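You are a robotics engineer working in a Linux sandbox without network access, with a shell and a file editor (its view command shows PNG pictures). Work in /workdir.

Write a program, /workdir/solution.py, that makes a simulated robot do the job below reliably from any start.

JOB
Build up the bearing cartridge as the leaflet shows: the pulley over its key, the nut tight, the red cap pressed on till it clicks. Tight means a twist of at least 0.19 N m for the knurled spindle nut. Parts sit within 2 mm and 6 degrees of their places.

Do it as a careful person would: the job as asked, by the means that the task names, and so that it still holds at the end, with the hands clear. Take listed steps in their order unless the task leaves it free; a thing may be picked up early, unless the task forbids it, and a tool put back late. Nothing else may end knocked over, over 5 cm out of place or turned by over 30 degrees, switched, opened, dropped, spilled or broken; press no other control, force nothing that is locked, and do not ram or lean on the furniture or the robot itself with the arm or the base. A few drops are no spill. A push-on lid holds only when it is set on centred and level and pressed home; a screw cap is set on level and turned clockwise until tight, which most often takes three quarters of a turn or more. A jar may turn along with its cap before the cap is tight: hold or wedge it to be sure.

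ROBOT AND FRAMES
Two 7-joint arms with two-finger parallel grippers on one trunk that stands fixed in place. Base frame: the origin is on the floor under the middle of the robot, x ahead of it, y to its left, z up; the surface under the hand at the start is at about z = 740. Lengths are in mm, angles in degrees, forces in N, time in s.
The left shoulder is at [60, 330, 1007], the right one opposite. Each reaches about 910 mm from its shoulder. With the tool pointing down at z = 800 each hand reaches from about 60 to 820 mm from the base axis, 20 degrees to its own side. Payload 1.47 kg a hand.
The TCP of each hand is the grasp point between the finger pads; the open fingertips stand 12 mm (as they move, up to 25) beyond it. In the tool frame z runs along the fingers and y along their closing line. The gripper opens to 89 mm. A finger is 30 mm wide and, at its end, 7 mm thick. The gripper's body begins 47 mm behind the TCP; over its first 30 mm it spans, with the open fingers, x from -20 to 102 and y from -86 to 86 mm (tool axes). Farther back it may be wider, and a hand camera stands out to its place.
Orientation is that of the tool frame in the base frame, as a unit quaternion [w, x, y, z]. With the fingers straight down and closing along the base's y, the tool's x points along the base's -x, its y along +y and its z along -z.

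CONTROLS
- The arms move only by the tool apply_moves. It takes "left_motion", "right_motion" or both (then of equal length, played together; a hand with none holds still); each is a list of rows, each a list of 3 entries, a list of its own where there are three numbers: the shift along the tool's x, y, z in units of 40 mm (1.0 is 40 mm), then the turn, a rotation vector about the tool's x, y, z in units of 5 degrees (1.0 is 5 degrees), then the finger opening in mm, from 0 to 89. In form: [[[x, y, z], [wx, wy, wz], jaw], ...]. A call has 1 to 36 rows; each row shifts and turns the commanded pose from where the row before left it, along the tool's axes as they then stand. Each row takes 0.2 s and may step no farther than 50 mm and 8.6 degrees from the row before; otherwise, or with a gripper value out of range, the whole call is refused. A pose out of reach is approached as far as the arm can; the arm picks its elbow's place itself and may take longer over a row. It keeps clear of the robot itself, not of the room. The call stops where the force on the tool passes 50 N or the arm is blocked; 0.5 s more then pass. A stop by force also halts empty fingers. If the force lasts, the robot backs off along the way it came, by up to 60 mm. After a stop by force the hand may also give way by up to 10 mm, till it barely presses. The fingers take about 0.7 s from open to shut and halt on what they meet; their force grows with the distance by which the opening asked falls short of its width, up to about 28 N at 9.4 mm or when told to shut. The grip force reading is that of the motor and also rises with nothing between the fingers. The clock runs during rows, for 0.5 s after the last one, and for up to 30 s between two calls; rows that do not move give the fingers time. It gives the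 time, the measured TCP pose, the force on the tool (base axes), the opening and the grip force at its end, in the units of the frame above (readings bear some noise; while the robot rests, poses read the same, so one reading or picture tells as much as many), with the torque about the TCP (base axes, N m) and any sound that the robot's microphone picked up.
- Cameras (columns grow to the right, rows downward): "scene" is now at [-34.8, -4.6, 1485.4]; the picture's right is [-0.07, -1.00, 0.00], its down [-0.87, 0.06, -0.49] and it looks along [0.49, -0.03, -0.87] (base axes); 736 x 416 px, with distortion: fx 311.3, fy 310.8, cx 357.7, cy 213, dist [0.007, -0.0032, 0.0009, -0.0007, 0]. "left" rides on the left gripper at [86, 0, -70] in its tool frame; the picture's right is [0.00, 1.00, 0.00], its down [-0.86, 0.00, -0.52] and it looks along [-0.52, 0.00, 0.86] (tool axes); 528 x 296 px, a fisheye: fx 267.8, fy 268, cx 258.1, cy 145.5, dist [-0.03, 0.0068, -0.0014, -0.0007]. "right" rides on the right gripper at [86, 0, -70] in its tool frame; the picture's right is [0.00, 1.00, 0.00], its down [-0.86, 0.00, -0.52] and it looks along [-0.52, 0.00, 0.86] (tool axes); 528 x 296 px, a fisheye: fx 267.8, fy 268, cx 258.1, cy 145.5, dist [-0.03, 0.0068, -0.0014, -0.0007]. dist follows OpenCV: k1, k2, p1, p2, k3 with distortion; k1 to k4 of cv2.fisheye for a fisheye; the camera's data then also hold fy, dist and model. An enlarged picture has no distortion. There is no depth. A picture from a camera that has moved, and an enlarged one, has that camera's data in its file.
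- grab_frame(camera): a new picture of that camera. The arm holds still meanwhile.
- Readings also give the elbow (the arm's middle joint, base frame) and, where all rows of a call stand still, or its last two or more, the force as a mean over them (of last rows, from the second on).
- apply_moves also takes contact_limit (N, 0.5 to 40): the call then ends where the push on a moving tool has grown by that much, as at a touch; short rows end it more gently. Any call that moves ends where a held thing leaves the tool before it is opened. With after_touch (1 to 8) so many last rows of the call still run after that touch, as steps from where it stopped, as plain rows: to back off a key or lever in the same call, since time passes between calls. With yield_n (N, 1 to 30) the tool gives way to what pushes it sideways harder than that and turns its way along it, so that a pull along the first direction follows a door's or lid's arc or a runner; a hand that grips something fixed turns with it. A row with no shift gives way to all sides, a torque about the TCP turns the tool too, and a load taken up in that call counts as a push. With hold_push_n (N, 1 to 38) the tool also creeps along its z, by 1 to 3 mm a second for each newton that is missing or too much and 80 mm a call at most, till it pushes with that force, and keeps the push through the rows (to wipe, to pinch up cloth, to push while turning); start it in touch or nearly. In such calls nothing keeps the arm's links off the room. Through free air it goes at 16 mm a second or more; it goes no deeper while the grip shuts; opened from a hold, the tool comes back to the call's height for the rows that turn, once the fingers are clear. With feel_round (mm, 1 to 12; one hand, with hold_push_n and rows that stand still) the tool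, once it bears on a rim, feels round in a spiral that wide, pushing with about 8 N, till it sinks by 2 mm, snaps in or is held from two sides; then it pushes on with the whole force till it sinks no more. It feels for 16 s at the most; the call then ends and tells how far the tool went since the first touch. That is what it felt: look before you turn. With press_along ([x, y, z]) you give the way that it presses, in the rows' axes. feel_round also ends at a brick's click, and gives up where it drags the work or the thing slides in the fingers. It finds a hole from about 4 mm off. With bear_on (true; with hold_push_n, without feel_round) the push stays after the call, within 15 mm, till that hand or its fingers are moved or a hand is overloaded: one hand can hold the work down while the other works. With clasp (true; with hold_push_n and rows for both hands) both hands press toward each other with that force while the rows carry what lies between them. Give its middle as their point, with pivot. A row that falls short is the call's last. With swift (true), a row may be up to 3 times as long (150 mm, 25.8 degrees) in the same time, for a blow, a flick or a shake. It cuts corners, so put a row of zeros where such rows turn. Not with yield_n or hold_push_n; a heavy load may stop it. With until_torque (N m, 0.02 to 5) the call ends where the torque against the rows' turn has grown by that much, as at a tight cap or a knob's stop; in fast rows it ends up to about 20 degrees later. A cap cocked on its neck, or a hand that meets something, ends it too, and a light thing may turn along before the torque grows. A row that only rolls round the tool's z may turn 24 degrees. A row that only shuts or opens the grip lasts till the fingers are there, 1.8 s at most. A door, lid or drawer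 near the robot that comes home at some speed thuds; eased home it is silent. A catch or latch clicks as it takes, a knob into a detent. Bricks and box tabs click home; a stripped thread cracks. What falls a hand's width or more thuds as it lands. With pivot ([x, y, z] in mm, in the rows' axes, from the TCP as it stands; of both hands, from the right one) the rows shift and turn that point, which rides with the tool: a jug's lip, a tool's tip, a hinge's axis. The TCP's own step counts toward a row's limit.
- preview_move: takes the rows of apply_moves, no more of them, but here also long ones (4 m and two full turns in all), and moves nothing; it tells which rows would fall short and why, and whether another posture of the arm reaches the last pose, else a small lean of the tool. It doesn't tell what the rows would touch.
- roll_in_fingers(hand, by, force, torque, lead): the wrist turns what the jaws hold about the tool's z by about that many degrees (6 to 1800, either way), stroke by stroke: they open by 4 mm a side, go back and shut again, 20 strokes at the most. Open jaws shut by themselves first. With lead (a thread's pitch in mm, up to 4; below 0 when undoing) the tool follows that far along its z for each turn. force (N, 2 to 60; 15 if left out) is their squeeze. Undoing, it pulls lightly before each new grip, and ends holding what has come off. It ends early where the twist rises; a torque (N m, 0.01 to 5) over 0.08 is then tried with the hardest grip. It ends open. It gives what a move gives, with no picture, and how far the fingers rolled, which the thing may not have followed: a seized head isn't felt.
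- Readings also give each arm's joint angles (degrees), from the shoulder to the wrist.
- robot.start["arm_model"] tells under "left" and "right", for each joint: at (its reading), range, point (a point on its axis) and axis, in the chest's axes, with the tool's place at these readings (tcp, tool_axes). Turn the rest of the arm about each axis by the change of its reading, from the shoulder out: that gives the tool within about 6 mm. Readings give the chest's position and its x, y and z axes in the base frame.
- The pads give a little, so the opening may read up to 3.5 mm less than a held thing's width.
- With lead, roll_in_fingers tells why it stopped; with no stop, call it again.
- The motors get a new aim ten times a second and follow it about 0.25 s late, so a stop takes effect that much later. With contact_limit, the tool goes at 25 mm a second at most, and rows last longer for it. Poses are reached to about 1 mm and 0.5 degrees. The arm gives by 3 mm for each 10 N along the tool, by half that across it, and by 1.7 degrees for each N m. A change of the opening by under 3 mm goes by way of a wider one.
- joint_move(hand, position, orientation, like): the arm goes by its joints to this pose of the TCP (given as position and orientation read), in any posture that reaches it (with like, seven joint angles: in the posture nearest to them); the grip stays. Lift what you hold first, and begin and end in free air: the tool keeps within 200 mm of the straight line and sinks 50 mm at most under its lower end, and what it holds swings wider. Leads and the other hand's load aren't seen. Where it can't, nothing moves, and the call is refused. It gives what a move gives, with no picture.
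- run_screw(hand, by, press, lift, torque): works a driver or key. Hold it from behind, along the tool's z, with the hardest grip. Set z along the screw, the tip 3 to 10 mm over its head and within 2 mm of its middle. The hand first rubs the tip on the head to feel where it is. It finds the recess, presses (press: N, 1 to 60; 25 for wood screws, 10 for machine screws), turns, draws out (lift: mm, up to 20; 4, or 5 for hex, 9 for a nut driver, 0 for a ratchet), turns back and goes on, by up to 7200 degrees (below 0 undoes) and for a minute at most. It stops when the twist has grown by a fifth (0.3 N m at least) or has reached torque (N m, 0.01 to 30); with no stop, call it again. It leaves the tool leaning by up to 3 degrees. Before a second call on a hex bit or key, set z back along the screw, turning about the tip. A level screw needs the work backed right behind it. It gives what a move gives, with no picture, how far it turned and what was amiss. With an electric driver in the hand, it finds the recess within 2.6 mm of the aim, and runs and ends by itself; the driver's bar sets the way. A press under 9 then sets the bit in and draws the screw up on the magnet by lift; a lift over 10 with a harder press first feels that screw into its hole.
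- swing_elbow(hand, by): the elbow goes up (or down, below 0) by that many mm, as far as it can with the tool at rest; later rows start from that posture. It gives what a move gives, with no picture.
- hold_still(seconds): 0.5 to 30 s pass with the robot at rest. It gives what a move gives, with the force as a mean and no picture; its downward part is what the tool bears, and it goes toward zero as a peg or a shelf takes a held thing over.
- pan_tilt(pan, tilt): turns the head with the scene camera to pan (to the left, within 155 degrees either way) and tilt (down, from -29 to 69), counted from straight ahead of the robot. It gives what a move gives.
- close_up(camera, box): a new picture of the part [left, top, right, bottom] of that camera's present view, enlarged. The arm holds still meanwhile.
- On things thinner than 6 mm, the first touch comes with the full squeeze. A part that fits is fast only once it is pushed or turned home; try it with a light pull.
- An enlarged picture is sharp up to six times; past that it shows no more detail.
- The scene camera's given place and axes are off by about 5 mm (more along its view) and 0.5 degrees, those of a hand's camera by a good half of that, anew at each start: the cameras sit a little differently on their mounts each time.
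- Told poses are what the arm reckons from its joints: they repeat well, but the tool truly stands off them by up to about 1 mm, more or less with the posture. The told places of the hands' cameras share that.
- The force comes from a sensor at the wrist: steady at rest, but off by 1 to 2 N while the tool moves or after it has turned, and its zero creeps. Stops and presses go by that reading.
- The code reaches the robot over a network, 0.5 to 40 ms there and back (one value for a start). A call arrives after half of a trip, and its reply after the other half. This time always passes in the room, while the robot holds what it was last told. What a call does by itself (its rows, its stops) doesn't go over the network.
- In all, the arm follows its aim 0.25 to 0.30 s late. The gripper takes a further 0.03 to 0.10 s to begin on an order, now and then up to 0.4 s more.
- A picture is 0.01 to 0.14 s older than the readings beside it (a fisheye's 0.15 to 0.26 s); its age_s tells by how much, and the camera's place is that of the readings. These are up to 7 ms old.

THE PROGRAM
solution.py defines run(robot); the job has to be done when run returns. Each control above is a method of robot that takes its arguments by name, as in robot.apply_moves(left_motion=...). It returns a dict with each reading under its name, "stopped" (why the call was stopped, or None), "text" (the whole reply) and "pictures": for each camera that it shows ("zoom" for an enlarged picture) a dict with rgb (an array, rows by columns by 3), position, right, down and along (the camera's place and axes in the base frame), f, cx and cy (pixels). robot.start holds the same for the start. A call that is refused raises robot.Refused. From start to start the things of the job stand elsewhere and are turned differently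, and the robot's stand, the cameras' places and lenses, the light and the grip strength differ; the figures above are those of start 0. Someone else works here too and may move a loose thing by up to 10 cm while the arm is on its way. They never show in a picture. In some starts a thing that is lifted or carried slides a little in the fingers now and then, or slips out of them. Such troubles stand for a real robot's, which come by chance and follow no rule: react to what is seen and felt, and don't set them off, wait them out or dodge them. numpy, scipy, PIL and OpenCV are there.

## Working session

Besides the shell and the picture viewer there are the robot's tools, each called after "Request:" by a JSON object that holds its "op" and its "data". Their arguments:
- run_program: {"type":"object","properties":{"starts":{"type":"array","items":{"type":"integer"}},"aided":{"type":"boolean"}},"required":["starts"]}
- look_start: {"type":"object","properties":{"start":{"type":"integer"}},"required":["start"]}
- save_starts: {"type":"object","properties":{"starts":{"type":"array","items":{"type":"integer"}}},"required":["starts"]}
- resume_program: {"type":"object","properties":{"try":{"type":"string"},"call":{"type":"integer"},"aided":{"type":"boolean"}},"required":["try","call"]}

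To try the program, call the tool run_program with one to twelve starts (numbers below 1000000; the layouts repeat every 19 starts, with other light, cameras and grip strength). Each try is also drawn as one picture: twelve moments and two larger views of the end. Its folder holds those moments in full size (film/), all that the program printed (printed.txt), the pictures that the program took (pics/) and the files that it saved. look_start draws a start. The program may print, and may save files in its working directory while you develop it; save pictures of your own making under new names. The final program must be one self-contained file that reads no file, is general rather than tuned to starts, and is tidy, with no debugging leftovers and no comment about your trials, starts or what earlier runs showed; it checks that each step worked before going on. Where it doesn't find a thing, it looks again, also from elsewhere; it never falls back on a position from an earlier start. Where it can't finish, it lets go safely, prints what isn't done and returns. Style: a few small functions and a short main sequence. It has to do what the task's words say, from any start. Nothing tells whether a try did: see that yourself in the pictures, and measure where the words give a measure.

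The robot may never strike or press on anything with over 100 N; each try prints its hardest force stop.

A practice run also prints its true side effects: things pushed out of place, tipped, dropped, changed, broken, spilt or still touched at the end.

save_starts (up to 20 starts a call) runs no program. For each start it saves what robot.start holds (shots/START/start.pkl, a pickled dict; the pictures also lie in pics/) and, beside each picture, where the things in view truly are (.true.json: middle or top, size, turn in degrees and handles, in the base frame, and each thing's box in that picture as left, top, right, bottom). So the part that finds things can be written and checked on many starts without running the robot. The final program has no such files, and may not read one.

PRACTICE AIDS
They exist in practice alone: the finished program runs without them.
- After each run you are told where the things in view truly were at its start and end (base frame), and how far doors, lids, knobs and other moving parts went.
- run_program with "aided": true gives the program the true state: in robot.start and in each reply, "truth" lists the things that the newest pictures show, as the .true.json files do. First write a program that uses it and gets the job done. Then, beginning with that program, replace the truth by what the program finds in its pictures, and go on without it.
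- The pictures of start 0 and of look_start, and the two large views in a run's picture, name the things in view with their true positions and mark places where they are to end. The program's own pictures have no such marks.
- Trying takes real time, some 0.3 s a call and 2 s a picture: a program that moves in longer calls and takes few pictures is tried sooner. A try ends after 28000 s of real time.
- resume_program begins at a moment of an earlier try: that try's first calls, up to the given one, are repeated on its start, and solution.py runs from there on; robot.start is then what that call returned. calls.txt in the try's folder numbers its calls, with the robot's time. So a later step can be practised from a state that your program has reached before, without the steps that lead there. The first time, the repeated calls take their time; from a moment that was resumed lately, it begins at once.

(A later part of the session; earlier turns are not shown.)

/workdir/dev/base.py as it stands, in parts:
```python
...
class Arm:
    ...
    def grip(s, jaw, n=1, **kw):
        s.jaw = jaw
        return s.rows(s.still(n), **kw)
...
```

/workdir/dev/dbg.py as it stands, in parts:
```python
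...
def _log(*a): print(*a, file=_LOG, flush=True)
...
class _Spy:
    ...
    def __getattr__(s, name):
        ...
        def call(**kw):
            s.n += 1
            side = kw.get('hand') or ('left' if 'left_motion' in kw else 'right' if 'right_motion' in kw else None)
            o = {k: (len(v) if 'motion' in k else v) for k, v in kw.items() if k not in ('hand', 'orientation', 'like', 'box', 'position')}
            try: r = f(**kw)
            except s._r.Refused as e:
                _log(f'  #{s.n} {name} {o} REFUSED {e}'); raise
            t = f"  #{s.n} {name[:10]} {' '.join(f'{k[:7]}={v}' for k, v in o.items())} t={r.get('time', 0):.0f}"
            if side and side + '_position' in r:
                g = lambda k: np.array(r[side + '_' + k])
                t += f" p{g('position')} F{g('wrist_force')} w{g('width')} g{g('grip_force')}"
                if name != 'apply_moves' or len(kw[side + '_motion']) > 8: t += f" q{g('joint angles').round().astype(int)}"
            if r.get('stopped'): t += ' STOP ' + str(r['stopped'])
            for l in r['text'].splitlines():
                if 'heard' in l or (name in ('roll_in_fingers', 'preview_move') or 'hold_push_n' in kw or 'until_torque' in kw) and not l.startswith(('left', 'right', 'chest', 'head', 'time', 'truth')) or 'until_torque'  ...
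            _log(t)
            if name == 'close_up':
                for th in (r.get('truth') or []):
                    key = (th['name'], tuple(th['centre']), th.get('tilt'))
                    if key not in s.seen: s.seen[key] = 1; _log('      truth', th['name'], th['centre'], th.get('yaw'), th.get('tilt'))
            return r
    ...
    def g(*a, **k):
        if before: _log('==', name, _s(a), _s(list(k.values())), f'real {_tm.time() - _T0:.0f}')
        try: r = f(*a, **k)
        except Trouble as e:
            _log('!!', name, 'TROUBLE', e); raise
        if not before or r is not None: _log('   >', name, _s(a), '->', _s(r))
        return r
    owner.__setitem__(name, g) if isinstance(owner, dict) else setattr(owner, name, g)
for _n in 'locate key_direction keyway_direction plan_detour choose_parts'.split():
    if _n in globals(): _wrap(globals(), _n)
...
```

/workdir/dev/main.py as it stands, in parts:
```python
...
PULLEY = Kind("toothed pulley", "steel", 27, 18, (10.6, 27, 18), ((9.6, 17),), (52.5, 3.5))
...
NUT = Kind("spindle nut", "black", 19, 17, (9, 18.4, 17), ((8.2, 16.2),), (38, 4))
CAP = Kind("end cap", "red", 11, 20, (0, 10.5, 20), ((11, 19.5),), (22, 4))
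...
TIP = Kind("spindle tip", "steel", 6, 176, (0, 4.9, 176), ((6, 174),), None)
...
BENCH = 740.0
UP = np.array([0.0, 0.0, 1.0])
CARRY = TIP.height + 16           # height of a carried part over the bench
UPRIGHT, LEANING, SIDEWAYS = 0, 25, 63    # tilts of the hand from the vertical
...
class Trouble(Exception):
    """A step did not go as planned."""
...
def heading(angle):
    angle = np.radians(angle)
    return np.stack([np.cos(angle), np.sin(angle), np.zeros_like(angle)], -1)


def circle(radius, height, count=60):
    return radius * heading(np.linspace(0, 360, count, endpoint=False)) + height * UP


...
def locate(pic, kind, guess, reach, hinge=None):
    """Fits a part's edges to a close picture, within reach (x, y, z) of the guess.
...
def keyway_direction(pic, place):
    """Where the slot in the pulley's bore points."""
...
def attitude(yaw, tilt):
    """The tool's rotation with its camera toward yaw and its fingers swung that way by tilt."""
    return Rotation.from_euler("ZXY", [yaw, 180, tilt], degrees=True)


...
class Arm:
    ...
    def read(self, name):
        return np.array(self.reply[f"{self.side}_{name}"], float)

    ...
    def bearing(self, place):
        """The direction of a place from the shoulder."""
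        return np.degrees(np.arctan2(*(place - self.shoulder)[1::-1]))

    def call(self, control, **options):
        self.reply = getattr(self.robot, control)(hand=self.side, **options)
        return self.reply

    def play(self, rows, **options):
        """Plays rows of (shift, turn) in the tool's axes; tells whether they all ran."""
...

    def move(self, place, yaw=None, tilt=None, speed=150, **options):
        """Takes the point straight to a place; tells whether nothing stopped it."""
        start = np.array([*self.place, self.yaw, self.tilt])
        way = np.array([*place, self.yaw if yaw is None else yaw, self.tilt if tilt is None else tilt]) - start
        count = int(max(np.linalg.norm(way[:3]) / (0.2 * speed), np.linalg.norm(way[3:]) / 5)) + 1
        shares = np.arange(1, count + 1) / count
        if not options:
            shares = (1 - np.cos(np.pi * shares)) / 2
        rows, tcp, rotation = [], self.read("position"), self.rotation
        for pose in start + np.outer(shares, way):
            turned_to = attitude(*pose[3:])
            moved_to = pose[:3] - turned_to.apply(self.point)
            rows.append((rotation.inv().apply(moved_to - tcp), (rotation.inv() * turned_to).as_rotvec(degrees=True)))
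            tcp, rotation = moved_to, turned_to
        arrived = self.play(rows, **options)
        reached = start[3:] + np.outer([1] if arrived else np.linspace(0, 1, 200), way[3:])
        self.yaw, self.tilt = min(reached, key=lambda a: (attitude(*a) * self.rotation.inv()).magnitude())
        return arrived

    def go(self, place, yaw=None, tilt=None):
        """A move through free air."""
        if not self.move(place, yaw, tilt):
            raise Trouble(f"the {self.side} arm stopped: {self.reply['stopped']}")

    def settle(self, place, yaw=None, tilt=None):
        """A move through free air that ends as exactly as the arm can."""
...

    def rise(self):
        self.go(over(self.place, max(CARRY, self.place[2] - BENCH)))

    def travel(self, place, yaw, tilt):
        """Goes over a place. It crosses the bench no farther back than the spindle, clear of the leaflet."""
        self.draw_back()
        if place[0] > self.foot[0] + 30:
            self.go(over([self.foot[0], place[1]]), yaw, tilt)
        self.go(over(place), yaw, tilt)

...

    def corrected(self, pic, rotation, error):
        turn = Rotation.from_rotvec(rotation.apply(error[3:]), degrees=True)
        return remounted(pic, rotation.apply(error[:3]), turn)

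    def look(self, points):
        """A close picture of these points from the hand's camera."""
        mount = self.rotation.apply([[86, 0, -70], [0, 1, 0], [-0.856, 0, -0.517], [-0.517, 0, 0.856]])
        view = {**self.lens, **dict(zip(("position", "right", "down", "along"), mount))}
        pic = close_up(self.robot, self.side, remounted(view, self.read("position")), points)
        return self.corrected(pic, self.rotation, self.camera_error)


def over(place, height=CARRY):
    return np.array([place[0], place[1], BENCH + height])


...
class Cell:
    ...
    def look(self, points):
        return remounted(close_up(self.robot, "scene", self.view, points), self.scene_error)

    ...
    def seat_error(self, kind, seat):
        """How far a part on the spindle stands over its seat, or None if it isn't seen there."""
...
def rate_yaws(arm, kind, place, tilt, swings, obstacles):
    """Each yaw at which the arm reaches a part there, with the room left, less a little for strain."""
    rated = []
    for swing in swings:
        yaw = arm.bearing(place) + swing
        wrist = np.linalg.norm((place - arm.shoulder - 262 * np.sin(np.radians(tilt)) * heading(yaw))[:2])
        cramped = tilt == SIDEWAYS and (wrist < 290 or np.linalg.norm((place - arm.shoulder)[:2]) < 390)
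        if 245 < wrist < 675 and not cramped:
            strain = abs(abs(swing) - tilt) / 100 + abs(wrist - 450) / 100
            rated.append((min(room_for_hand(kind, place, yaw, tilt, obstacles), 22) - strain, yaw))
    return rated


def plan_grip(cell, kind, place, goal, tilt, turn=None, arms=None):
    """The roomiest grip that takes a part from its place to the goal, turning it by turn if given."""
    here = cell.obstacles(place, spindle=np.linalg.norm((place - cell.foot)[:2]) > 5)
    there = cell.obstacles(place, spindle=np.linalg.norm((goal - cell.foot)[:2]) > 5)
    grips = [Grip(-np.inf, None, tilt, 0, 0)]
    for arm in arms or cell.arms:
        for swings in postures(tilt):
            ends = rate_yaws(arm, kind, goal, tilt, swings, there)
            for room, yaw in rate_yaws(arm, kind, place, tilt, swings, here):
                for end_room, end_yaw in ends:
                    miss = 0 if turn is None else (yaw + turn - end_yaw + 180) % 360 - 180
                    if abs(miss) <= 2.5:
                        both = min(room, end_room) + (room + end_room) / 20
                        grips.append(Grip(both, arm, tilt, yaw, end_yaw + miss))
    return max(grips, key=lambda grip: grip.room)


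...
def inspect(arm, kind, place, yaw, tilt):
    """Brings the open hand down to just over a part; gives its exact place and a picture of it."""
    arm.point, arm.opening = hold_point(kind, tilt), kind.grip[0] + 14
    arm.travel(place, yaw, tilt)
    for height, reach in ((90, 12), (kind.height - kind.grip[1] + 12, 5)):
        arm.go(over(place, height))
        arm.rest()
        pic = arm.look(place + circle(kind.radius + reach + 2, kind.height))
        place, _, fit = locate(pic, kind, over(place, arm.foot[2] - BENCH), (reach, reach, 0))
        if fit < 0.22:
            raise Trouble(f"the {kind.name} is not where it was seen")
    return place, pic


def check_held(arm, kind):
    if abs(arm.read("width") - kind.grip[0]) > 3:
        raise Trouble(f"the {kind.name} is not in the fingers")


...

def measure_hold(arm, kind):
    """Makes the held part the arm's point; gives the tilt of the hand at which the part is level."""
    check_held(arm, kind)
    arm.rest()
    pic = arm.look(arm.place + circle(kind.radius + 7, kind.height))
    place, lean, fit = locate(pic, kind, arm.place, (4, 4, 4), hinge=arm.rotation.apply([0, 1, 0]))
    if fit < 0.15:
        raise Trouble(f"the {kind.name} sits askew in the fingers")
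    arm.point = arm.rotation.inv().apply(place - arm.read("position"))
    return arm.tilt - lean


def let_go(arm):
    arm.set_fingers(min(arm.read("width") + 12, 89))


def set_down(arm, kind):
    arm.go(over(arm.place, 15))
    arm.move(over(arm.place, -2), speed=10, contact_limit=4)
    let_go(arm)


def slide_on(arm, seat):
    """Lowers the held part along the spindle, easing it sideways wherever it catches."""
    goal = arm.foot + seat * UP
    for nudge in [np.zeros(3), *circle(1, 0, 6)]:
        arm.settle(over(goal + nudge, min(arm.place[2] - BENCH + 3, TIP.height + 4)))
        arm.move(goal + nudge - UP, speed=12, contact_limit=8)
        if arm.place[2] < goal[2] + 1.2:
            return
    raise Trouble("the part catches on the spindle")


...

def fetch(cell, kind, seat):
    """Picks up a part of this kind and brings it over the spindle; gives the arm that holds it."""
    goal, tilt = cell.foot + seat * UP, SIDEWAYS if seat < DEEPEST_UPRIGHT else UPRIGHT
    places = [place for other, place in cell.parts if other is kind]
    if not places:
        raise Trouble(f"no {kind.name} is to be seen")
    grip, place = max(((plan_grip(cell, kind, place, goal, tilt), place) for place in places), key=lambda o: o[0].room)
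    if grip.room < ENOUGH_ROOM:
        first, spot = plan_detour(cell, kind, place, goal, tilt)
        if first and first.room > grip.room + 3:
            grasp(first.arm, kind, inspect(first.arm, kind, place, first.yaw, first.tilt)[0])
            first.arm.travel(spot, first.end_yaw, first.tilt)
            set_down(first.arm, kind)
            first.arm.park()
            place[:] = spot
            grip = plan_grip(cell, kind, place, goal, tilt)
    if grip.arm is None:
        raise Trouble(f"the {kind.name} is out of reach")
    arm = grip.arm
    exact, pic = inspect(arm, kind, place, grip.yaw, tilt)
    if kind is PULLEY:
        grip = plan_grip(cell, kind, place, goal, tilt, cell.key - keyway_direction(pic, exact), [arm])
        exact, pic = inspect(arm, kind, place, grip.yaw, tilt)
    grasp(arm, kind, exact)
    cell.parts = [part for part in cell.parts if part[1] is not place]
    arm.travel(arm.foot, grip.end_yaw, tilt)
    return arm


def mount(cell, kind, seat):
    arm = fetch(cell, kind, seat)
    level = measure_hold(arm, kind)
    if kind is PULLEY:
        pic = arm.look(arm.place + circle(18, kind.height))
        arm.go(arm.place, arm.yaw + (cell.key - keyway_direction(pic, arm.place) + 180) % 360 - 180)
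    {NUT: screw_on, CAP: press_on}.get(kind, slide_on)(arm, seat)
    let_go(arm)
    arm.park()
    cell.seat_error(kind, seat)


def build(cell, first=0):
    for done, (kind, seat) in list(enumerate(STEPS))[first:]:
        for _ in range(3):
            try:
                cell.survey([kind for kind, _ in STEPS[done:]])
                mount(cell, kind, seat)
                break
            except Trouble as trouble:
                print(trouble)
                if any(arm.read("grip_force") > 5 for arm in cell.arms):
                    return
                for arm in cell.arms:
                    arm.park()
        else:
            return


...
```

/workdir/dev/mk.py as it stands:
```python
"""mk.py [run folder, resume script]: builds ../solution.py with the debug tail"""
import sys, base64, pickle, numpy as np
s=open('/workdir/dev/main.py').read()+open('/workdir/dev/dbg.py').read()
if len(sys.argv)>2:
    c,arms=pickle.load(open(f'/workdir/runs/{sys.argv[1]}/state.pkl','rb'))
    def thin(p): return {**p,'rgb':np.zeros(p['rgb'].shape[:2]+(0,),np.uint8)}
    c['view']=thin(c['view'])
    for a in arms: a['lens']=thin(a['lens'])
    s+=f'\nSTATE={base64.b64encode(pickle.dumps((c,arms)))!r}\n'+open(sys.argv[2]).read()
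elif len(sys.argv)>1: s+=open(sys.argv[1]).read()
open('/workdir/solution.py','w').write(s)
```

```bash
cd /workdir/dev && python3 - <<'EOF'
s=open('main.py').read()
a=s.index('    def move(self'); b=s.index('    def go(self')
s=s[:a]+'''    def move(self, place, yaw=None, tilt=None, speed=150, **options):
        """Takes the point straight to a place; tells whether nothing stopped it."""
        rows, tcp, rotation = [], self.read("position"), self.rotation
        if (attitude(self.yaw, self.tilt) * rotation.inv()).magnitude() > np.radians(2.5):
            true_yaw, _, lean = (rotation * attitude(0, 0)).as_euler("ZXY", degrees=True)
            self.yaw, self.tilt = self.yaw + wrapped(true_yaw - self.yaw), -lean
        start = np.array([*self.place, self.yaw, self.tilt])
        end = np.array([*place, self.yaw if yaw is None else yaw, self.tilt if tilt is None else tilt])
        way = end - start
        count = int(max(np.linalg.norm(way[:3]) / (0.2 * speed), np.linalg.norm(way[3:]) / 5)) + 1
        shares = np.arange(1, count + 1) / count
        if not options:
            shares = (1 - np.cos(np.pi * shares)) / 2
        for pose in start + np.outer(shares, way):
            turned_to = attitude(*pose[3:])
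            moved_to = pose[:3] - turned_to.apply(self.point)
            rows.append((rotation.inv().apply(moved_to - tcp), (rotation.inv() * turned_to).as_rotvec(degrees=True)))
            tcp, rotation = moved_to, turned_to
        self.yaw, self.tilt = end[3:]
        return self.play(rows, **options)

'''+s[b:]
a=s.index('    def rise(self'); b=s.index('    def corrected(')
s=s[:a]+'''    def travel(self, place, yaw, tilt, height=CARRY):
        """Goes over a place. It crosses the bench near the spindle or in front of it, clear of the leaflet."""
        if self.place[2] < BENCH + CARRY - 3:
            self.go(over(self.place))
        back = self.foot[0] + 110
        if self.place[0] > back:
            self.go(over([back, self.place[1]]))
        if place[0] > back:
            self.go(over([back, place[1]]), yaw, tilt)
        self.go(over(place, height), yaw, tilt)

    def come_to_middle(self, swing):
        """Goes upright over the middle of the bench. A hand turned there before it tilts keeps the elbow up."""
        middle = self.shoulder * [7, 0.2, 1]
        self.travel(middle, self.bearing(middle) + swing, UPRIGHT, 280)

    def park(self):
        """Goes to the resting posture, high over the bench and out of the scene camera's way."""
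        rest = self.shoulder + [340, 0, 480]
        if self.foot is not None and np.linalg.norm(self.read("position") - rest) > 20:
            self.come_to_middle(self.yaw - self.bearing(self.place))
        self.call("joint_move", position=list(rest), orientation=[0, 1, 0, 0], like=[0, -20, 0, 100, 0, 100, 0])
        self.point, self.yaw, self.tilt = np.zeros(3), 0, 0

'''+s[b:]
s=s.replace('''def circle(radius''','''def wrapped(angle):
    return (angle + 180) % 360 - 180


def circle(radius''')
s=s.replace("(yaw + turn - end_yaw + 180) % 360 - 180","wrapped(yaw + turn - end_yaw)")
s=s.replace("(cell.key - keyway_direction(pic, arm.place) + 180) % 360 - 180","wrapped(cell.key - keyway_direction(pic, arm.place))")
s=s.replace("wrist < 290 or","wrist < 345 or")
s=s.replace('''    arm.travel(place, yaw, tilt)
    for height, reach''','''    swing = yaw - arm.bearing(place)
    arm.come_to_middle(90 * np.sign(swing) if tilt == SIDEWAYS else swing)
    arm.travel(place, yaw, tilt)
    for height, reach''')
a=s.index('def measure_hold('); b=s.index('def let_go(')
s=s[:a]+'''def measure_hold(arm, kind):
    """Makes the held part the arm's point, and levels it."""
    check_held(arm, kind)
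    arm.rest()
    pic = arm.look(arm.place + circle(kind.radius + 7, kind.height))
    place, lean, fit = locate(pic, kind, arm.place, (4, 4, 4), hinge=arm.rotation.apply([0, 1, 0]))
    if fit < 0.15:
        raise Trouble(f"the {kind.name} sits askew in the fingers")
    arm.point = arm.rotation.inv().apply(place - arm.read("position"))
    return lean


def find_axis(arm):
    """The spindle's foot as the arm reckons it in its present posture, going by the tip."""
    pic = arm.look(arm.foot + circle(16, TIP.height))
    foot, _, fit = locate(pic, TIP, arm.foot, (2.5, 2.5, 0))
    return foot if fit > 0.25 else arm.foot


'''+s[b:]
a=s.index('def slide_on('); b=s.index('def fetch(')
s=s[:a]+'''def lower(arm, goal, force):
    """Lowers the held part toward the goal till it meets something, giving way to side forces."""
    at_rest = arm.read("wrist_force")
    while arm.place[2] > goal[2] + 0.7:
        give = (arm.read("wrist_force") - at_rest) * 0.3
        height = max(arm.place[2] - 20, goal[2] - 0.5) - BENCH
        if not arm.move(over(goal + give, height), speed=15, contact_limit=force):
            return


def slide_on(arm, kind, goal):
    """Lowers the held part along the spindle, feeling round wherever it catches."""
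    for _ in range(7):
        lower(arm, goal - UP, 8)
        if arm.place[2] < goal[2] + 1.2:
            return
        downward = list(arm.rotation.inv().apply(-UP))
        if kind is PULLEY and arm.place[2] < goal[2] + kind.height:
            arm.play([(np.zeros(3), turn * UP) for turn in [1] * 6 + [-1] * 12 + [1] * 6], hold_push_n=5)
        else:
            arm.rest(5, hold_push_n=10, feel_round=3, press_along=downward)
        goal = over(arm.place, goal[2] - BENCH)
    raise Trouble(f"the {kind.name} catches on the spindle")


def screw_on(arm, kind, goal):
    lower(arm, goal, 5)
    for _ in range(4):
        arm.call("roll_in_fingers", by=360, lead=1.5, torque=0.25)
        arm.look(arm.foot + circle(30, 160))


def press_on(arm, kind, goal):
    lower(arm, goal - 5 * UP, 5)
    arm.move(goal - 12 * UP, speed=5, contact_limit=25)


'''+s[b:]
s=s.replace('''    arm.travel(arm.foot, grip.end_yaw, tilt)
    return arm''','''    arm.travel(arm.foot - (kind.radius + 0.6 * kind.height + 25) * heading(grip.end_yaw), grip.end_yaw, tilt)
    return arm''')
a=s.index('def mount('); b=s.index('def build(')
s=s[:a]+'''def mount(cell, kind, seat):
    arm = fetch(cell, kind, seat)
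    lean, axis, yaw = measure_hold(arm, kind), find_axis(arm), arm.yaw
    if kind is PULLEY:
        pic = arm.look(arm.place + circle(18, kind.height))
        yaw += wrapped(cell.key - keyway_direction(pic, arm.place))
    arm.go(over(axis), yaw, arm.tilt - lean)
    arm.settle(over(axis, TIP.height + 4))
    {NUT: screw_on, CAP: press_on}.get(kind, slide_on)(arm, kind, axis + seat * UP)
    let_go(arm)
    arm.park()
    cell.seat_error(kind, seat)


'''+s[b:]
open('main.py','w').write(s)
s=open('dbg.py').read()
s=s.replace("plan_detour choose_parts'","plan_detour'")
s=s.replace("t += ' STOP ' + str(r['stopped'])","t += ' STOP ' + str(r['stopped']).split('):')[-1].split(';')[0].replace('the force on the tool changed by as much as was asked','touch')")
s=s.replace("            _log(t)\n","            if name != 'close_up': _log(t)\n            else: s.npic += 1\n")
open('dbg.py','w').write(s)
EOF
cat > ../show.sh <<'EOF'
#!/bin/bash
# digest of a run's log
cd /workdir/runs/$1 && python3 - <<'PY'
import re
out=[];cur=''
L=open('log.txt').read().splitlines()
for i,l in enumerate(L):
    if l.startswith('== survey'): out.append(cur); cur='#'+l.split()[5]
    elif l.startswith('== mount'): cur+=' '+re.search(r'\( (.*?) \d',l)[1].split()[-1]
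    elif l.startswith('== inspect'): m=re.search(r'\((\w)\w+ .*\] (\S+) (\d+)\)',l); cur+=f' {m[1]}{m[3]}'
    elif l.startswith('== set_down'): cur+=' SETDOWN'
    elif '> look_from_side' in l: cur+=' SIDE'
    elif '> measure_hold' in l: cur+=' lean'+l.split()[-1]
    elif '> locate (pic spindle tip' in l and 'survey' in ''.join(L[:i]):
        a,b=[[float(x) for x in g.split()] for g in re.findall(r'\[(.*?)\]',l)]; cur+=f' tip({b[0]-a[0]:.1f},{b[1]-a[1]:.1f};{l.split()[-1]}'
    elif '> locate' in l and 'pic spindle [' not in l and 'tip' not in l: cur+=' f'+l.split()[-1][1:-1]
    elif '> seat_error' in l: cur+=' seat'+l.split()[-1]
    elif l.startswith('!!') and not L[i-1].startswith('!!'): cur+=' !!'+l.split('TROUBLE')[1]
    elif l.startswith('  #'):
        if 'STOP' in l: cur+=' ['+l.split('STOP ')[1].split('|')[0].strip()[:40]+' '+l.split()[0]+']'
        if 'hold_pu' in l: cur+=' FEEL'+l.split()[0]
        if 'heard' in l: cur+=' <'+l.split('heard')[1][:40]+l.split()[0]+'>'
        if 'REFUSED' in l: cur+=l
    elif l.startswith('END'): cur+=' '+l[:14]
print('\n'.join(out+[cur]))
PY
EOF
chmod +x ../show.sh; python3 mk.py
```

```text
(no output)
```

Request:
{"op": "run_program", "data": {"starts": [16,8], "aided": true}}

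```text
start 16: the program ran to its end; ended at 879 s after 566 calls; force stops 0; side effects: none; picture: runs/011_start16/film.png
truly, at the start (base frame, mm): bearing cover middle [558.0, 63.0, 745.0], turned 88.0 degrees; ball bearing middle [301.0, -43.0, 746.0], turned 11.0 degrees; ball bearing middle [445.0, 269.0, 746.0], turned -39.0 degrees; narrow spacer middle [334.0, -210.0, 755.0], turned 158.0 degrees; wide spacer middle [587.0, 172.0, 755.0], turned 10.0 degrees; ball bearing middle [382.0, -64.0, 746.0], turned 1.0 degrees; spindle housing middle [672.0, -348.0, 773.0], turned 13.0 degrees; brass distance ring middle [361.0, 289.0, 747.0], turned -85.0 degrees; bearing cover middle [388.0, 55.0, 745.0], turned -87.0 degrees; toothed pulley middle [554.0, 347.0, 749.0], turned 131.0 degrees; encoder disc middle [466.0, -310.0, 746.0], turned -146.0 degrees; thrust washer middle [475.0, -196.0, 744.0], turned 171.0 degrees; knurled spindle nut middle [322.0, -273.0, 749.0], turned -178.0 degrees; end cap middle [292.0, 221.0, 750.0], turned 97.0 degrees; blue plug gauge middle [413.0, -517.0, 778.0], turned -84.0 degrees; upright spindle middle [491.0, -30.0, 828.0], turned -90.0 degrees
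truly, at the end (base frame, mm): bearing cover middle [490.0, -32.0, 838.0], turned 64.0 degrees; ball bearing middle [489.0, -33.0, 772.0], turned 4.0 degrees; ball bearing middle [489.0, -33.0, 826.0], turned -99.0 degrees; narrow spacer middle [489.0, -32.0, 805.0], turned -168.0 degrees; wide spacer middle [489.0, -32.0, 805.0], turned -18.0 degrees; ball bearing middle [489.0, -33.0, 784.0], turned 5.0 degrees; spindle housing middle [489.0, -33.0, 799.0], turned 67.0 degrees; brass distance ring middle [489.0, -32.0, 839.0], turned -122.0 degrees; bearing cover middle [489.0, -32.0, 761.0], turned -101.0 degrees; toothed pulley middle [489.0, -33.0, 855.0], turned -89.0 degrees; encoder disc middle [489.0, -33.0, 870.0], turned -114.0 degrees; thrust washer middle [489.0, -33.0, 880.0], turned -172.0 degrees; knurled spindle nut middle [489.0, -33.0, 897.0], turned -156.0 degrees; end cap middle [489.0, -33.0, 916.0], turned 66.0 degrees

start 8: the program ran to its end; ended at 457 s after 294 calls; force stops 0; side effects: none; picture: runs/011_start8/film.png
truly, at the start (base frame, mm): bearing cover middle [505.0, 419.0, 745.0], turned -133.0 degrees; ball bearing middle [344.0, -57.0, 746.0], turned -11.0 degrees; ball bearing middle [366.0, 285.0, 746.0], turned -23.0 degrees; narrow spacer middle [252.0, -241.0, 755.0], turned 89.0 degrees; wide spacer middle [412.0, 186.0, 755.0], turned -93.0 degrees; ball bearing middle [300.0, 64.0, 746.0], turned 7.0 degrees; spindle housing middle [363.0, -385.0, 773.0], turned -99.0 degrees; brass distance ring middle [441.0, 253.0, 747.0], turned 119.0 degrees; bearing cover middle [525.0, -104.0, 745.0], turned 126.0 degrees; toothed pulley middle [286.0, 195.0, 749.0], turned 158.0 degrees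; encoder disc middle [474.0, -221.0, 746.0], turned 116.0 degrees; thrust washer middle [523.0, 66.0, 744.0], turned 2.0 degrees; knurled spindle nut middle [378.0, -140.0, 749.0], turned -148.0 degrees; end cap middle [304.0, 120.0, 750.0], turned 101.0 degrees; upright spindle middle [441.0, 20.0, 828.0], turned -90.0 degrees; leaflet middle [722.0, 54.0, 873.0], turned -97.0 degrees
truly, at the end (base frame, mm): bearing cover middle [441.0, 20.0, 761.0], turned 170.0 degrees; ball bearing middle [441.0, 20.0, 772.0], turned 3.0 degrees; ball bearing middle [366.0, 285.0, 746.0], turned -23.0 degrees; narrow spacer middle [206.0, -241.0, 756.0], turned 94.0 degrees; wide spacer middle [412.0, 186.0, 755.0], turned -93.0 degrees; ball bearing middle [441.0, 20.0, 784.0], turned 3.0 degrees; spindle housing middle [363.0, -385.0, 773.0], turned -99.0 degrees; brass distance ring middle [441.0, 253.0, 747.0], turned 119.0 degrees; bearing cover middle [525.0, -104.0, 745.0], turned 126.0 degrees; toothed pulley middle [286.0, 195.0, 749.0], turned 158.0 degrees; encoder disc middle [474.0, -221.0, 746.0], turned 116.0 degrees; thrust washer middle [523.0, 66.0, 744.0], turned 2.0 degrees; knurled spindle nut middle [378.0, -140.0, 749.0], turned -148.0 degrees; end cap middle [304.0, 120.0, 750.0], turned 101.0 degrees
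the left arm stopped: stopped in row 7 (left hand): the held thing left the tool; the commanded pose is now the measured one
the narrow spacer is not where it was seen
the narrow spacer is not where it was seen
```

```bash
cd /workdir; ./show.sh 011_start16; ./show.sh 011_start8; sed -n '/== screw_on/,/== survey/p;/== press_on/,$p' runs/011_start16/log.txt | cut -c1-420; grep -n 'truth upright' runs/011_start16/log.txt
```

```text
#43 cover r63 f.65 f.64 f.67 lean0.12 tip(-0.1,-0.4;0.40) f.28 seat0.98
#82 bearing l63 f.64 f.60 f.60 lean1.21 tip(0.0,-0.1;0.40) f.29 seat-0.54
#120 bearing l63 f.62 f.59 f.60 lean2.35 tip(0.1,-0.2;0.40) f.26 seat-0.22
#156 spacer l63 f.61 f.57 f.61 lean0.18 tip(0.3,0.0;0.40) f.22 seat-0.87
#193 spacer r63 f.54 f.50 f.60 lean1.04 tip(0.1,-0.2;0.39) f.31 seat-0.69
#231 bearing l63 f.59 f.56 f.60 lean1.06 tip(0.3,0.0;0.40) f.28 seat-1.08
#268 housing r63 f.55 f.57 f.62 lean0.21 tip(0.3,0.0;0.41) f.31 seat-1.08
#306 ring r63 f.53 f.51 f.63 lean31.05 tip(0.2,0.1;0.46) [touch #333] [it sank and bears again, or is held from #334] FEEL#334 [touch #335] [it sank and bears again, or is held from #336] FEEL#336 f.27 seat-0.54
#341 cover l63 f.63 f.60 f.63 lean2.82 tip(-1.7,-2.5;0.55) f.37 seat-0.85
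#377 pulley l0 f.59 f.56 l0 f.51 f.49 f.46 lean-0.10 tip(-1.7,-2.7;0.55) f.26 seat-0.44
#423 disc r0 f.40 f.31 f.37 lean-0.62 tip(-1.8,-2.5;0.58) f.26 seat-0.64
#456 washer r0 f.65 f.61 f.48 lean-0.15 tip(-1.7,-2.7;0.46) f.25 seat-0.63
#492 nut r0 f.58 f.54 f.50 lean-0.39 tip(-1.9,-2.7;0.49) [touch #520] f.30 seat3.84
#533 cap r0 f.53 f.46 f.51 lean1.48 tip(-1.7,-2.8;0.59) [touch #560] f.29 seat-0.70 END real 1292.

#43 SIDE SIDE cover l63 f.53 f.54 f.68 lean0.06 tip(0.1,-0.4;0.38) f.30 seat2.17
#96 SIDE SIDE bearing l63 f.58 f.55 f.57 lean0.85 tip(0.1,-0.1;0.39) f.28 seat0.50
#151 SIDE SIDE bearing r63 f.60 f.57 f.62 lean0.44 tip(0.4,-0.5;0.45) f.28 seat0.99
#203 SIDE SIDE spacer l63 f.63 f.62 [the held thing left the tool #234] !! the left arm stopped: stopped in row 7 (left hand): the held thing left the tool; the commanded pose is now the measured one
#237 SIDE SIDE spacer r0 f.22 f.21 !! the narrow spacer is not where it was seen
#267 SIDE SIDE spacer r0 f.20 !! the narrow spacer is not where it was seen END real 549.9
== screw_on (right spindle nut [488.9 -32.9 884.4]) () real 928
  #520 apply_move right_m=7 contact=5 t=718 p[490.3 -32.2 930.8] F[-0.3 -0.1  0.1] w37.2 g27.8 STOP  touch
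  #521 roll_in_fi by=360 lead=1.5 torque=0.25 t=747 p[489.5 -32.3 929.9] F[-0.2  0.2 -0.1] w55.6 g0.0 q[ 18  12  18 109  -5  59   4] | fingers rolled: 360.0 | strokes: 4
      truth ball bearing [489.0, -33.0, 772.0] 4.0 0
      truth thrust washer [489.0, -32.0, 880.0] -172.0 0
      truth knurled spindle nut [489.0, -32.0, 902.0] -158.0 0
  #523 roll_in_fi by=360 lead=1.5 torque=0.25 t=776 p[489.  -32.1 928.5] F[-0.1  0.3 -0.1] w56.8 g0.1 q[ 19  12  17 110  -5  58   4] | fingers rolled: 360.0 | strokes: 4
      truth bearing cover [490.0, -32.0, 838.0] 64.0 0
      truth knurled spindle nut [489.0, -32.0, 900.0] -157.0 0
  #525 roll_in_fi by=360 lead=1.5 torque=0.25 t=804 p[488.9 -33.1 926.7] F[-0.3  0.1 -0.3] w56.8 g0.1 q[ 19  12  17 110  -5  58   5] | fingers rolled: 360.0 | strokes: 4
      truth ball bearing [489.0, -33.0, 826.0] -99.0 0
      truth thrust washer [490.0, -33.0, 880.0] -172.0 0
      truth knurled spindle nut [489.0, -32.0, 899.0] -157.0 0
  #527 roll_in_fi by=360 lead=1.5 torque=0.25 t=833 p[488.8 -32.7 925.3] F[-0.6 -0.3 -0.3] w56.8 g0.1 q[ 19  12  17 110  -6  57   5] | fingers rolled: 360.0 | strokes: 4
      truth toothed pulley [489.0, -33.0, 855.0] -89.0 0
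      truth encoder disc [489.0, -33.0, 870.0] -114.0 0
      truth knurled spindle nut [489.0, -33.0, 897.0] -156.0 0
      truth upright spindle [489.0, -33.0, 828.0] -90.0 0
  #529 apply_move right_m=1 t=834 p[488.8 -32.7 925.3] F[-0.6 -0.1 -0.2] w68.7 g0.1
  #530 apply_move right_m=2 t=835 p[488.7 -33.  959.2] F[-0.3 -0.4 -0.8] w68.7 g0.0
  #531 apply_move right_m=4 t=837 p[ 421.2  -66.1 1048.4] F[-0.4 -0.5 -0.8] w68.7 g0.1
  #532 joint_move  t=839 p[ 400.7 -328.6 1219.2] F[-0.3 -0.4 -0.3] w68.7 g0.0 q[  2 -19  -1  93   0 106   0]
   > locate (pic spindle [490.3 -30.2 740.1] (3 3 0)) -> ([488.5 -32.9 740.1] 0.00 0.27)
   > locate (pic spindle nut [488.5 -32.9 898.1] (0 0 19.00)) -> ([488.5 -32.9 888. ] 0.00 0.30)
   > seat_error ( spindle nut 144) -> 3.84
== survey 1 after call 533 
== press_on (right end cap [489.1 -33.  904.4]) () real 1258
  #560 apply_move right_m=7 contact=5 t=869 p[489.8 -32.5 934.5] F[0.6 0.  1.2] w21.6 g27.9 STOP  touch
  #561 apply_move right_m=14 contact=25 t=872 p[489.7 -32.4 933.4] F[-4.4 -3.6 19.9] w21.6 g28.3 q[ 16  13  20 107  -5  62   4]
  #562 apply_move right_m=1 t=874 p[489.6 -32.5 933.4] F[-0.2  0.1 -0.1] w34.0 g0.1
  #563 apply_move right_m=1 t=875 p[488.4 -32.5 947.8] F[ 0.1  0.  -0.1] w34.0 g0.1
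  #564 apply_move right_m=5 t=876 p[ 419.5  -67.1 1048.3] F[0.1 0.  0. ] w34.0 g0.1
  #565 joint_move  t=878 p[ 400.3 -329.  1218.9] F[0.  0.  0.1] w34.0 g0.0 q[ -1 -19   1  94   0 105   0]
      truth end cap [489.0, -33.0, 916.0] 66.0 0
   > locate (pic spindle [490.3 -30.2 740.1] (3 3 0)) -> ([488.4 -32.9 740.1] 0.00 0.27)
   > locate (pic end cap [488.4 -32.9 908.1] (0 0 9.00)) -> ([488.4 -32.9 903.4] 0.00 0.29)
   > seat_error ( end cap 164) -> -0.70
END real 1292.3316686153412
24:      truth upright spindle [491.0, -30.0, 828.0] -90.0 0
470:      truth upright spindle [489.0, -32.0, 828.0] -90.0 0
703:      truth upright spindle [489.0, -33.0, 828.0] -90.0 0
```

```bash
cd /workdir; sed -n '/#318 /,/#338 /p' runs/011_start16/log.txt | cut -c1-330; echo; sed -n '/#227 /,/#238 /p' runs/011_start8/log.txt | cut -c1-200; grep finds runs/011_start8/log.txt | sed -n 2,4p; ls runs/011_start16/pics | sed -n '1,6p'
```

```text
  #227 apply_move left_mo=3 t=346 p[ 262.3 -233.7  806.6] F[0.  0.5 0. ] w46.0 g0.0
  #228 apply_move left_mo=1 t=347 p[ 262.2 -233.4  806.6] F[-0.2  0.5  0.2] w46.0 g0.1
   > locate (pic narrow spacer [ 251.3 -240.2  740.3] (5 5 0)) -> ([ 251.2 -240.2  740.3] 0.00 0.62)
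   > inspect (left narrow spacer [ 250. -242.  740.] -149.63 63) -> ([ 251.2 -240.2  740.3] pic)
== grasp (left narrow spacer [ 251.2 -240.2  740.3]) () real 428
  #230 apply_move left_mo=1 t=348 p[ 262.5 -233.4  804.6] F[-0.2  0.1  0. ] w46.0 g0.0
  #231 apply_move left_mo=7 contact=5 t=350 p[ 262.9 -233.9  777.1] F[-0.2  0.1  0.3] w46.0 g0.0
  #232 apply_move left_mo=1 t=351 p[ 261.7 -233.8  777. ] F[0.1 0.2 0.5] w46.0 g0.0
  #233 apply_move left_mo=1 t=352 p[ 261.8 -233.8  777. ] F[0.5 0.1 0.2] w31.9 g27.9
  #234 apply_move left_mo=7 t=354 p[ 263.5 -233.7  968.4] F[ 0.3 -0.2  0.5] w19.9 g0.0 STOP  the held thing left the tool
!! mount TROUBLE the left arm stopped: stopped in row 7 (left hand): the held thing left the tool; the commanded pose is now the measured one
  #235 apply_move left_mo=15 t=358 p[ 407.9   42.  1048.2] F[ 0.  -0.1  0.3] w19.9 g0.0 q[ 25  -6  14 110   1  76 -76]
  #236 joint_move  t=360 p[ 399.2  330.2 1220.6] F[0.4 0.  0.1] w19.9 g0.0 q[  1 -19   0  94   0 105   0]
  #237 joint_move  t=362 p[ 399.4 -330.1 1219.8] F[0.5 0.8 0. ] w59.2 g0.0 q[  0 -19   0  94   0 105   0]
== survey 11 after call 237 
      truth narrow spacer [206.0, -241.0, 756.0] 94.0 90
   finds encoder_disc:0.37@380,-144 encoder_disc:0.45@472,-223 brass_ring:0.80@441,256 narrow_spacer:0.38@273,-455 narrow_spacer:0.58@355,281 bearing_cover:0.31@351,-382 bearing_cover:0.85@524,-104 to
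  #242 apply_move left_mo=7 t=368 p[ 369.6  190.9 1069.7] F[ 0.3 -0.1  0.4] w19.9 g0.1
  #243 apply_move left_mo=1 t=369 p[ 369.7  190.9 1069.7] F[0.2 0.  0.4] w19.9 g0.0
  #247 apply_move left_mo=6 t=371 p[ 420.8   65.7 1019.8] F[ 0.3 -0.3  0.2] w19.9 g0.1
  #248 joint_move  t=372 p[ 399.7  329.8 1220.1] F[ 0.2 -0.1  0.2] w19.9 g0.0 q[  0 -19   0  94   0 105   0]
   > look_from_side ( left) -> (pic pic pic)
   finds encoder_disc:0.37@415,193 brass_ring:0.93@440,253 narrow_spacer:0.82@366,282 narrow_spacer:0.39@412,193 bearing_cover:0.58@524,-103 toothed_pulley:0.39@284,195 thrust_washer:0.33@415,195 thru
  #249 apply_move right_m=8 t=378 p[ 370.6 -149.4 1070.5] F[1.2 0.4 0.4] w59.2 g0.1
  #250 apply_move right_m=1 t=379 p[ 370.6 -149.5 1070.6] F[1.2 0.4 0.4] w59.2 g0.2
  #254 apply_move right_m=6 t=381 p[ 420.   -65.6 1019.9] F[0.8 0.8 0.5] w59.2 g0.1
  #255 joint_move  t=383 p[ 400.7 -329.2 1219.1] F[0.7 0.5 0.1] w59.2 g0.0 q[  0 -19   0  94   0 105   0]
   > look_from_side ( right) -> (pic pic pic)
   finds encoder_disc:0.32@374,-142 encoder_disc:0.70@473,-221 bearing_cover:0.85@524,-103 thrust_washer:0.86@522,66 spindle_nut:0.79@377,-140 end_cap:0.85@303,119 spindle_housing:0.93@363,-384
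== mount ( narrow spacer 50) () real 473
   > plan_detour ( narrow spacer [ 273. -455.  740.] [440.1  20.5 790.2] 63) -> ((21.44 right 0 19.59 -8.04) [ 310.1 -299.5  740.2])
== inspect (right narrow spacer [ 273. -455.  740.] 19.59 0) () real 474
  #256 apply_move right_m=18 t=394 p[ 419.5  -67.1 1057.5] F[ 0.3  0.4 -0.5] w46.0 g0.1 q[ 22  -6  14 109   2  78 -51]
  #257 apply_move right_m=15 t=398 p[ 272.2 -454.2  967.3] F[ 1.   0.8 -0.2] w46.0 g0.0 q[-12 -50 -15 155 -12  74 -38]
  #258 apply_move right_m=4 t=399 p[ 272.4 -455.1  866.2] F[0.9 0.5 0.1] w46.0 g0.0
  #259 apply_move right_m=1 t=400 p[ 272.5 -455.   866.3] F[0.6 0.6 0. ] w46.0 g0.1
   > locate (pic narrow spacer [ 273.  -455.   740.1] (12 12 0)) -> ([ 294.5 -458.2  740.1] 0.00 0.22)
  #261 apply_move right_m=3 t=401 p[ 294.7 -458.   806.4] F[ 0.9  0.4 -0.4] w46.0 g0.0
  #262 apply_move right_m=1 t=402 p[ 294.7 -458.   806.4] F[ 0.6  0.4 -0.1] w46.0 g0.0
   > locate (pic narrow spacer [ 294.5 -458.2  740.1] (5 5 0)) -> ([ 301.1 -457.8  740.1] 0.00 0.21)
!! inspect TROUBLE the narrow spacer is not where it was seen
!! mount TROUBLE the narrow spacer is not where it was seen
  #264 joint_move  t=402 p[ 399.7  329.6 1220.1] F[ 0.3 -0.3  0.5] w19.9 g0.0 q[  0 -19   0  93   0 106   0]
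  #265 apply_move right_m=6 t=404 p[ 294.2 -457.7  968.9] F[0.9 0.6 0.1] w46.0 g0.2
  #266 apply_move right_m=15 t=408 p[ 419.5  -66.8 1057.2] F[ 0.3  0.9 -0.7] w46.0 g0.1 q[ 24  -7  12 109   2  78 -50]
  #267 joint_move  t=410 p[ 399.4 -330.4 1220.3] F[ 0.7  0.5 -0.5] w46.0 g0.1 q[  0 -19   0  94   0 105   0]
== survey 11 after call 267 
   finds encoder_disc:0.37@377,-140 encoder_disc:0.42@468,-217 brass_ring:0.79@441,256 narrow_spacer:0.37@273,-455 narrow_spacer:0.57@355,280 bearing_cover:0.32@352,-381 bearing_cover:0.85@524,-104 to
  #272 apply_move left_mo=7 t=416 p[ 370.   190.2 1070. ] F[0.  0.2 0. ] w19.9 g0.1
  #273 apply_move left_mo=1 t=417 p[ 370.2  190.5 1070. ] F[0.1 0.5 0. ] w19.9 g0.0
  #277 apply_move left_mo=6 t=419 p[ 419.7   65.6 1019.6] F[ 0.  -0.1 -0.2] w19.9 g0.1
  #278 joint_move  t=421 p[ 399.8  329.7 1220.3] F[-0.1 -0.3  0.3] w19.9 g0.0 q[ -1 -19   0  94   0 106   0]
   > look_from_side ( left) -> (pic pic pic)
   finds encoder_disc:0.34@415,193 brass_ring:0.93@439,253 narrow_spacer:0.82@366,282 narrow_spacer:0.43@412,193 bearing_cover:0.53@524,-103 toothed_pulley:0.41@284,195 thrust_washer:0.32@415,195 thru
  #279 apply_move right_m=8 t=428 p[ 370.9 -149.2 1070.2] F[1.2 0.4 0. ] w46.0 g0.0
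  #280 apply_move right_m=1 t=429 p[ 370.7 -149.5 1070.2] F[1.2 0.  0.1] w46.0 g0.0
  #284 apply_move right_m=6 t=430 p[ 420.4  -65.7 1020. ] F[ 0.8  0.3 -0.1] w46.0 g0.1
  #285 joint_move  t=433 p[ 400.2 -329.1 1220.3] F[0.7 1.1 0.1] w46.0 g0.0 q[  0 -19   0  94   0 106   0]
   > look_from_side ( right) -> (pic pic pic)
   finds encoder_disc:0.33@379,-137 encoder_disc:0.69@473,-221 bearing_cover:0.85@524,-104 thrust_washer:0.83@522,65 spindle_nut:0.81@377,-140 spindle_nut:0.31@474,-212 end_cap:0.87@303,119 spindle_ho
== mount ( narrow spacer 50) () real 531
   > plan_detour ( narrow spacer [ 273. -455.  740.] [440.1  20.5 790.2] 63) -> ((21.44 right 0 19.59 -8.04) [ 310.1 -299.5  740.2])
== inspect (right narrow spacer [ 273. -455.  740.] 19.59 0) () real 532
  #286 apply_move right_m=18 t=443 p[ 421.   -67.8 1057. ] F[ 0.5  1.1 -0.3] w46.0 g0.1 q[ 21  -6  14 109   2  78 -51]
  #287 apply_move right_m=15 t=447 p[ 274.8 -454.8  967.2] F[0.5 1.  0. ] w46.0 g0.1 q[-12 -49 -15 155 -12  73 -38]
  #288 apply_move right_m=4 t=448 p[ 272.8 -454.3  866.4] F[0.5 1.  0.1] w46.0 g0.0
  #289 apply_move right_m=1 t=449 p[ 273.1 -454.4  866.7] F[ 0.6  0.9 -0.3] w46.0 g0.1
   > locate (pic narrow spacer [ 273.  -455.   740.1] (12 12 0)) -> ([ 291.2 -456.3  740.1] 0.00 0.20)
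!! inspect TROUBLE the narrow spacer is not where it was seen
!! mount TROUBLE the narrow spacer is not where it was seen
  #291 joint_move  t=451 p[ 400.2  329.9 1220.1] F[0.4 0.  0. ] w19.9 g0.0 q[ -1 -19   0  93   0 106   0]
  #292 apply_move right_m=4 t=452 p[ 273.7 -455.   968.3] F[ 0.8  0.6 -0.1] w46.0 g0.0
  #293 apply_move right_m=15 t=456 p[ 422.1  -66.2 1056. ] F[ 0.6  0.4 -0.5] w46.0 g0.0 q[ 23  -6  12 109   2  78 -51]
  #294 joint_move  t=457 p[ 399.5 -330.6 1220.3] F[ 0.7  0.6 -0.1] w46.0 g0.0 q[  2 -19  -2  94   0 105   0]
END real 549.9242815971375
   finds encoder_disc:0.37@376,-142 encoder_disc:0.42@473,-222 encoder_disc:0.30@498,418 bearing_cover:0.34@352,-381 bearing_cover:0.82@505,422 bearing_cover:0.85@524,-104 narrow_spacer:0.93@250,-242 narrow_spacer:0.38@273,-455 narrow_spacer:0.96@291,63 narrow_spacer:0.88@334,-55 narrow_spacer:0.57@355,280 brass_ring:0.80@441,256 toothed_pulley:0.31@279,-467 toothed_pulley:0.81@285,197 toothed_pulley:0.37@359,-634 thrust_washer:0.84@524,67 wide_spacer:0.34@353,-619 wide_spacer:0.81@412,188 ball_bearing:0.94@298,65 ball_bearing:0.91@342,-57 ball_bearing:0.83@364,287 spindle_nut:0.78@377,-141 spindle_nut:0.32@472,-223 spindle_nut:0.31@496,412 spindle_nut:0.33@510,-102 end_cap:0.87@303,121 spindle_housing:0.93@361,-388
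   finds encoder_disc:0.39@415,193 bearing_cover:0.72@503,420 bearing_cover:0.55@524,-102 narrow_spacer:0.88@304,70 narrow_spacer:0.95@346,-46 narrow_spacer:0.85@366,282 narrow_spacer:0.38@412,194 brass_ring:0.93@439,253 toothed_pulley:0.40@284,195 thrust_washer:0.91@522,67 wide_spacer:0.30@349,-44 wide_spacer:0.94@410,187 ball_bearing:0.62@298,64 ball_bearing:0.94@343,-56 ball_bearing:0.96@364,285 spindle_nut:0.33@416,193 spindle_nut:0.33@516,-90 end_cap:0.82@302,120
   finds encoder_disc:0.33@379,-137 encoder_disc:0.71@473,-221 bearing_cover:0.85@524,-103 narrow_spacer:0.42@304,54 narrow_spacer:0.87@347,-61 thrust_washer:0.84@522,66 wide_spacer:0.32@350,-59 ball_bearing:0.48@299,63 ball_bearing:0.97@343,-57 spindle_nut:0.80@377,-140 end_cap:0.87@303,119 spindle_housing:0.93@363,-384
000_left.json
000_left.png
000_right.json
000_right.png
000_scene.json
000_scene.png
```

```bash
cd /workdir; sed -n '/== grasp (right brass/,/== survey/p' runs/011_start16/log.txt | sed 's/press_a=\[.*\] t=/t=/' | cut -c1-260 | head -32; grep -n 'truth brass' runs/011_start16/log.txt; ls runs/011_start16/pics | sed -n '7,9p'; awk '$4=="close_up"||$4=="grab_frame"{n++; if($1>315&&$1<330) print n,$0}' runs/011_start16/calls.txt
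```

```text
== grasp (right brass ring [360.9 288.2 740.4]) () real 548
  #319 apply_move right_m=1 t=456 p[369.3 278.7 788.8] F[-0.1 -0.1 -0.2] w46.1 g0.0
  #320 apply_move right_m=6 contact=5 t=458 p[369.5 278.  767.1] F[0.1 0.1 0.1] w46.1 g0.1
  #321 apply_move right_m=1 t=459 p[369.3 277.9 766.9] F[-0.1 -0.1  0. ] w46.1 g0.0
  #322 apply_move right_m=1 t=460 p[369.3 277.8 766.8] F[ 0.1  0.  -0.1] w32.1 g27.7
  #323 apply_move right_m=7 t=462 p[369.2 277.  959. ] F[-0.1  0.  -0.5] w32.1 g27.3
  #324 apply_move right_m=14 t=465 p[494.7 -92.8 957.7] F[ 0.  -0.1 -0.2] w32.1 g28.1 q[  -5    8   10  126   69   71 -130]
== measure_hold (right brass ring) () real 557
  #325 apply_move right_m=1 t=466 p[494.7 -92.5 957.8] F[ 0.   0.  -0.4] w32.1 g28.2
      truth brass distance ring [493.0, -79.0, 938.0] -120.0 1
   > locate (pic brass ring [493.7 -79.4 931.3] (4 4 4)) -> ([492.8 -72.3 931.9] 31.05 0.63)
   > measure_hold (right brass ring) -> 31.05
   > locate (pic spindle tip [490.8 -30.2 740.4] (2.50 2.50 0)) -> ([491.  -30.1 740.4] 0.00 0.46)
  #328 apply_move right_m=7 t=468 p[492.  -33.8 965.4] F[ 0.1  0.1 -0.2] w32.1 g28.1
  #329 apply_move right_m=1 t=469 p[491.7 -34.1 952. ] F[ 0.5  0.5 -0.2] w32.1 g28.6
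  #330 apply_move right_m=1 t=470 p[491.7 -35.3 953. ] F[ 0.4  0.  -0.3] w32.1 g27.5
  #331 apply_move right_m=1 t=470 p[491.7 -32.8 952.3] F[ 0.2  0.1 -0.3] w32.1 g28.3
  #332 apply_move right_m=1 t=471 p[491.6 -34.2 952.2] F[ 0.2  0.3 -0.5] w32.1 g27.7
== slide_on (right brass ring [491.  -30.1 832.4]) () real 567
  #333 apply_move right_m=7 contact=8 t=473 p[491.6 -34.4 940.6] F[0.  0.7 0.4] w32.1 g28.3 STOP  touch
  #334 apply_move right_m=5 hold_pu=10 feel_ro=3 t=482 p[490.5 -31.7 868.9] F[0.2 0.  1. ] w32.1 g27.8 STOP  it sank and bears again, or is held from two sides | the right tool went since the first touch: [-0.6, 0.5, -41.9] | stopped in row 5 (right hand): it 
  #335 apply_move right_m=2 contact=8 t=483 p[490.9 -31.8 868.8] F[-0.3 -0.4  0.1] w32.1 g27.8 STOP  touch
  #336 apply_move right_m=5 hold_pu=10 feel_ro=3 t=496 p[489.6 -35.7 861.6] F[-0.2  0.2  0. ] w31.6 g27.9 STOP  it sank and bears again, or is held from two sides | the right tool went since the first touch: [-1.5, -3.9, -7.1] | stopped in row 5 (right hand): 
  #337 apply_move right_m=1 t=497 p[489.5 -35.7 861.5] F[-0.2  0.  -0.2] w43.5 g0.2
  #338 apply_move right_m=4 t=499 p[489.2 -35.7 964.2] F[-0.3  0.2 -0.6] w43.5 g0.1
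  #339 apply_move right_m=7 t=501 p[ 419.5  -52.1 1050.4] F[ 0.1  0.  -0.5] w43.5 g0.1
  #340 joint_move  t=504 p[ 400.2 -329.2 1219.2] F[ 0.   0.1 -0.4] w43.5 g0.0 q[  0 -19   0  94   0 105   0]
      truth ball bearing [489.0, -32.0, 772.0] 4.0 0
      truth ball bearing [489.0, -32.0, 826.0] -99.0 0
      truth narrow spacer [489.0, -32.0, 805.0] -168.0 0
      truth wide spacer [489.0, -32.0, 805.0] -18.0 0
      truth ball bearing [489.0, -33.0, 784.0] 5.0 0
13:      truth brass distance ring [361.0, 289.0, 747.0] -85.0 0
433:      truth brass distance ring [493.0, -79.0, 938.0] -120.0 1
457:      truth brass distance ring [489.0, -33.0, 839.0] -122.0 0
505:      truth brass distance ring [489.0, -32.0, 839.0] -122.0 0
006_scene.json
006_scene.png
007_zoom.json
84 318 455.3 s close_up
85 326 466.0 s close_up
86 327 466.2 s close_up
```

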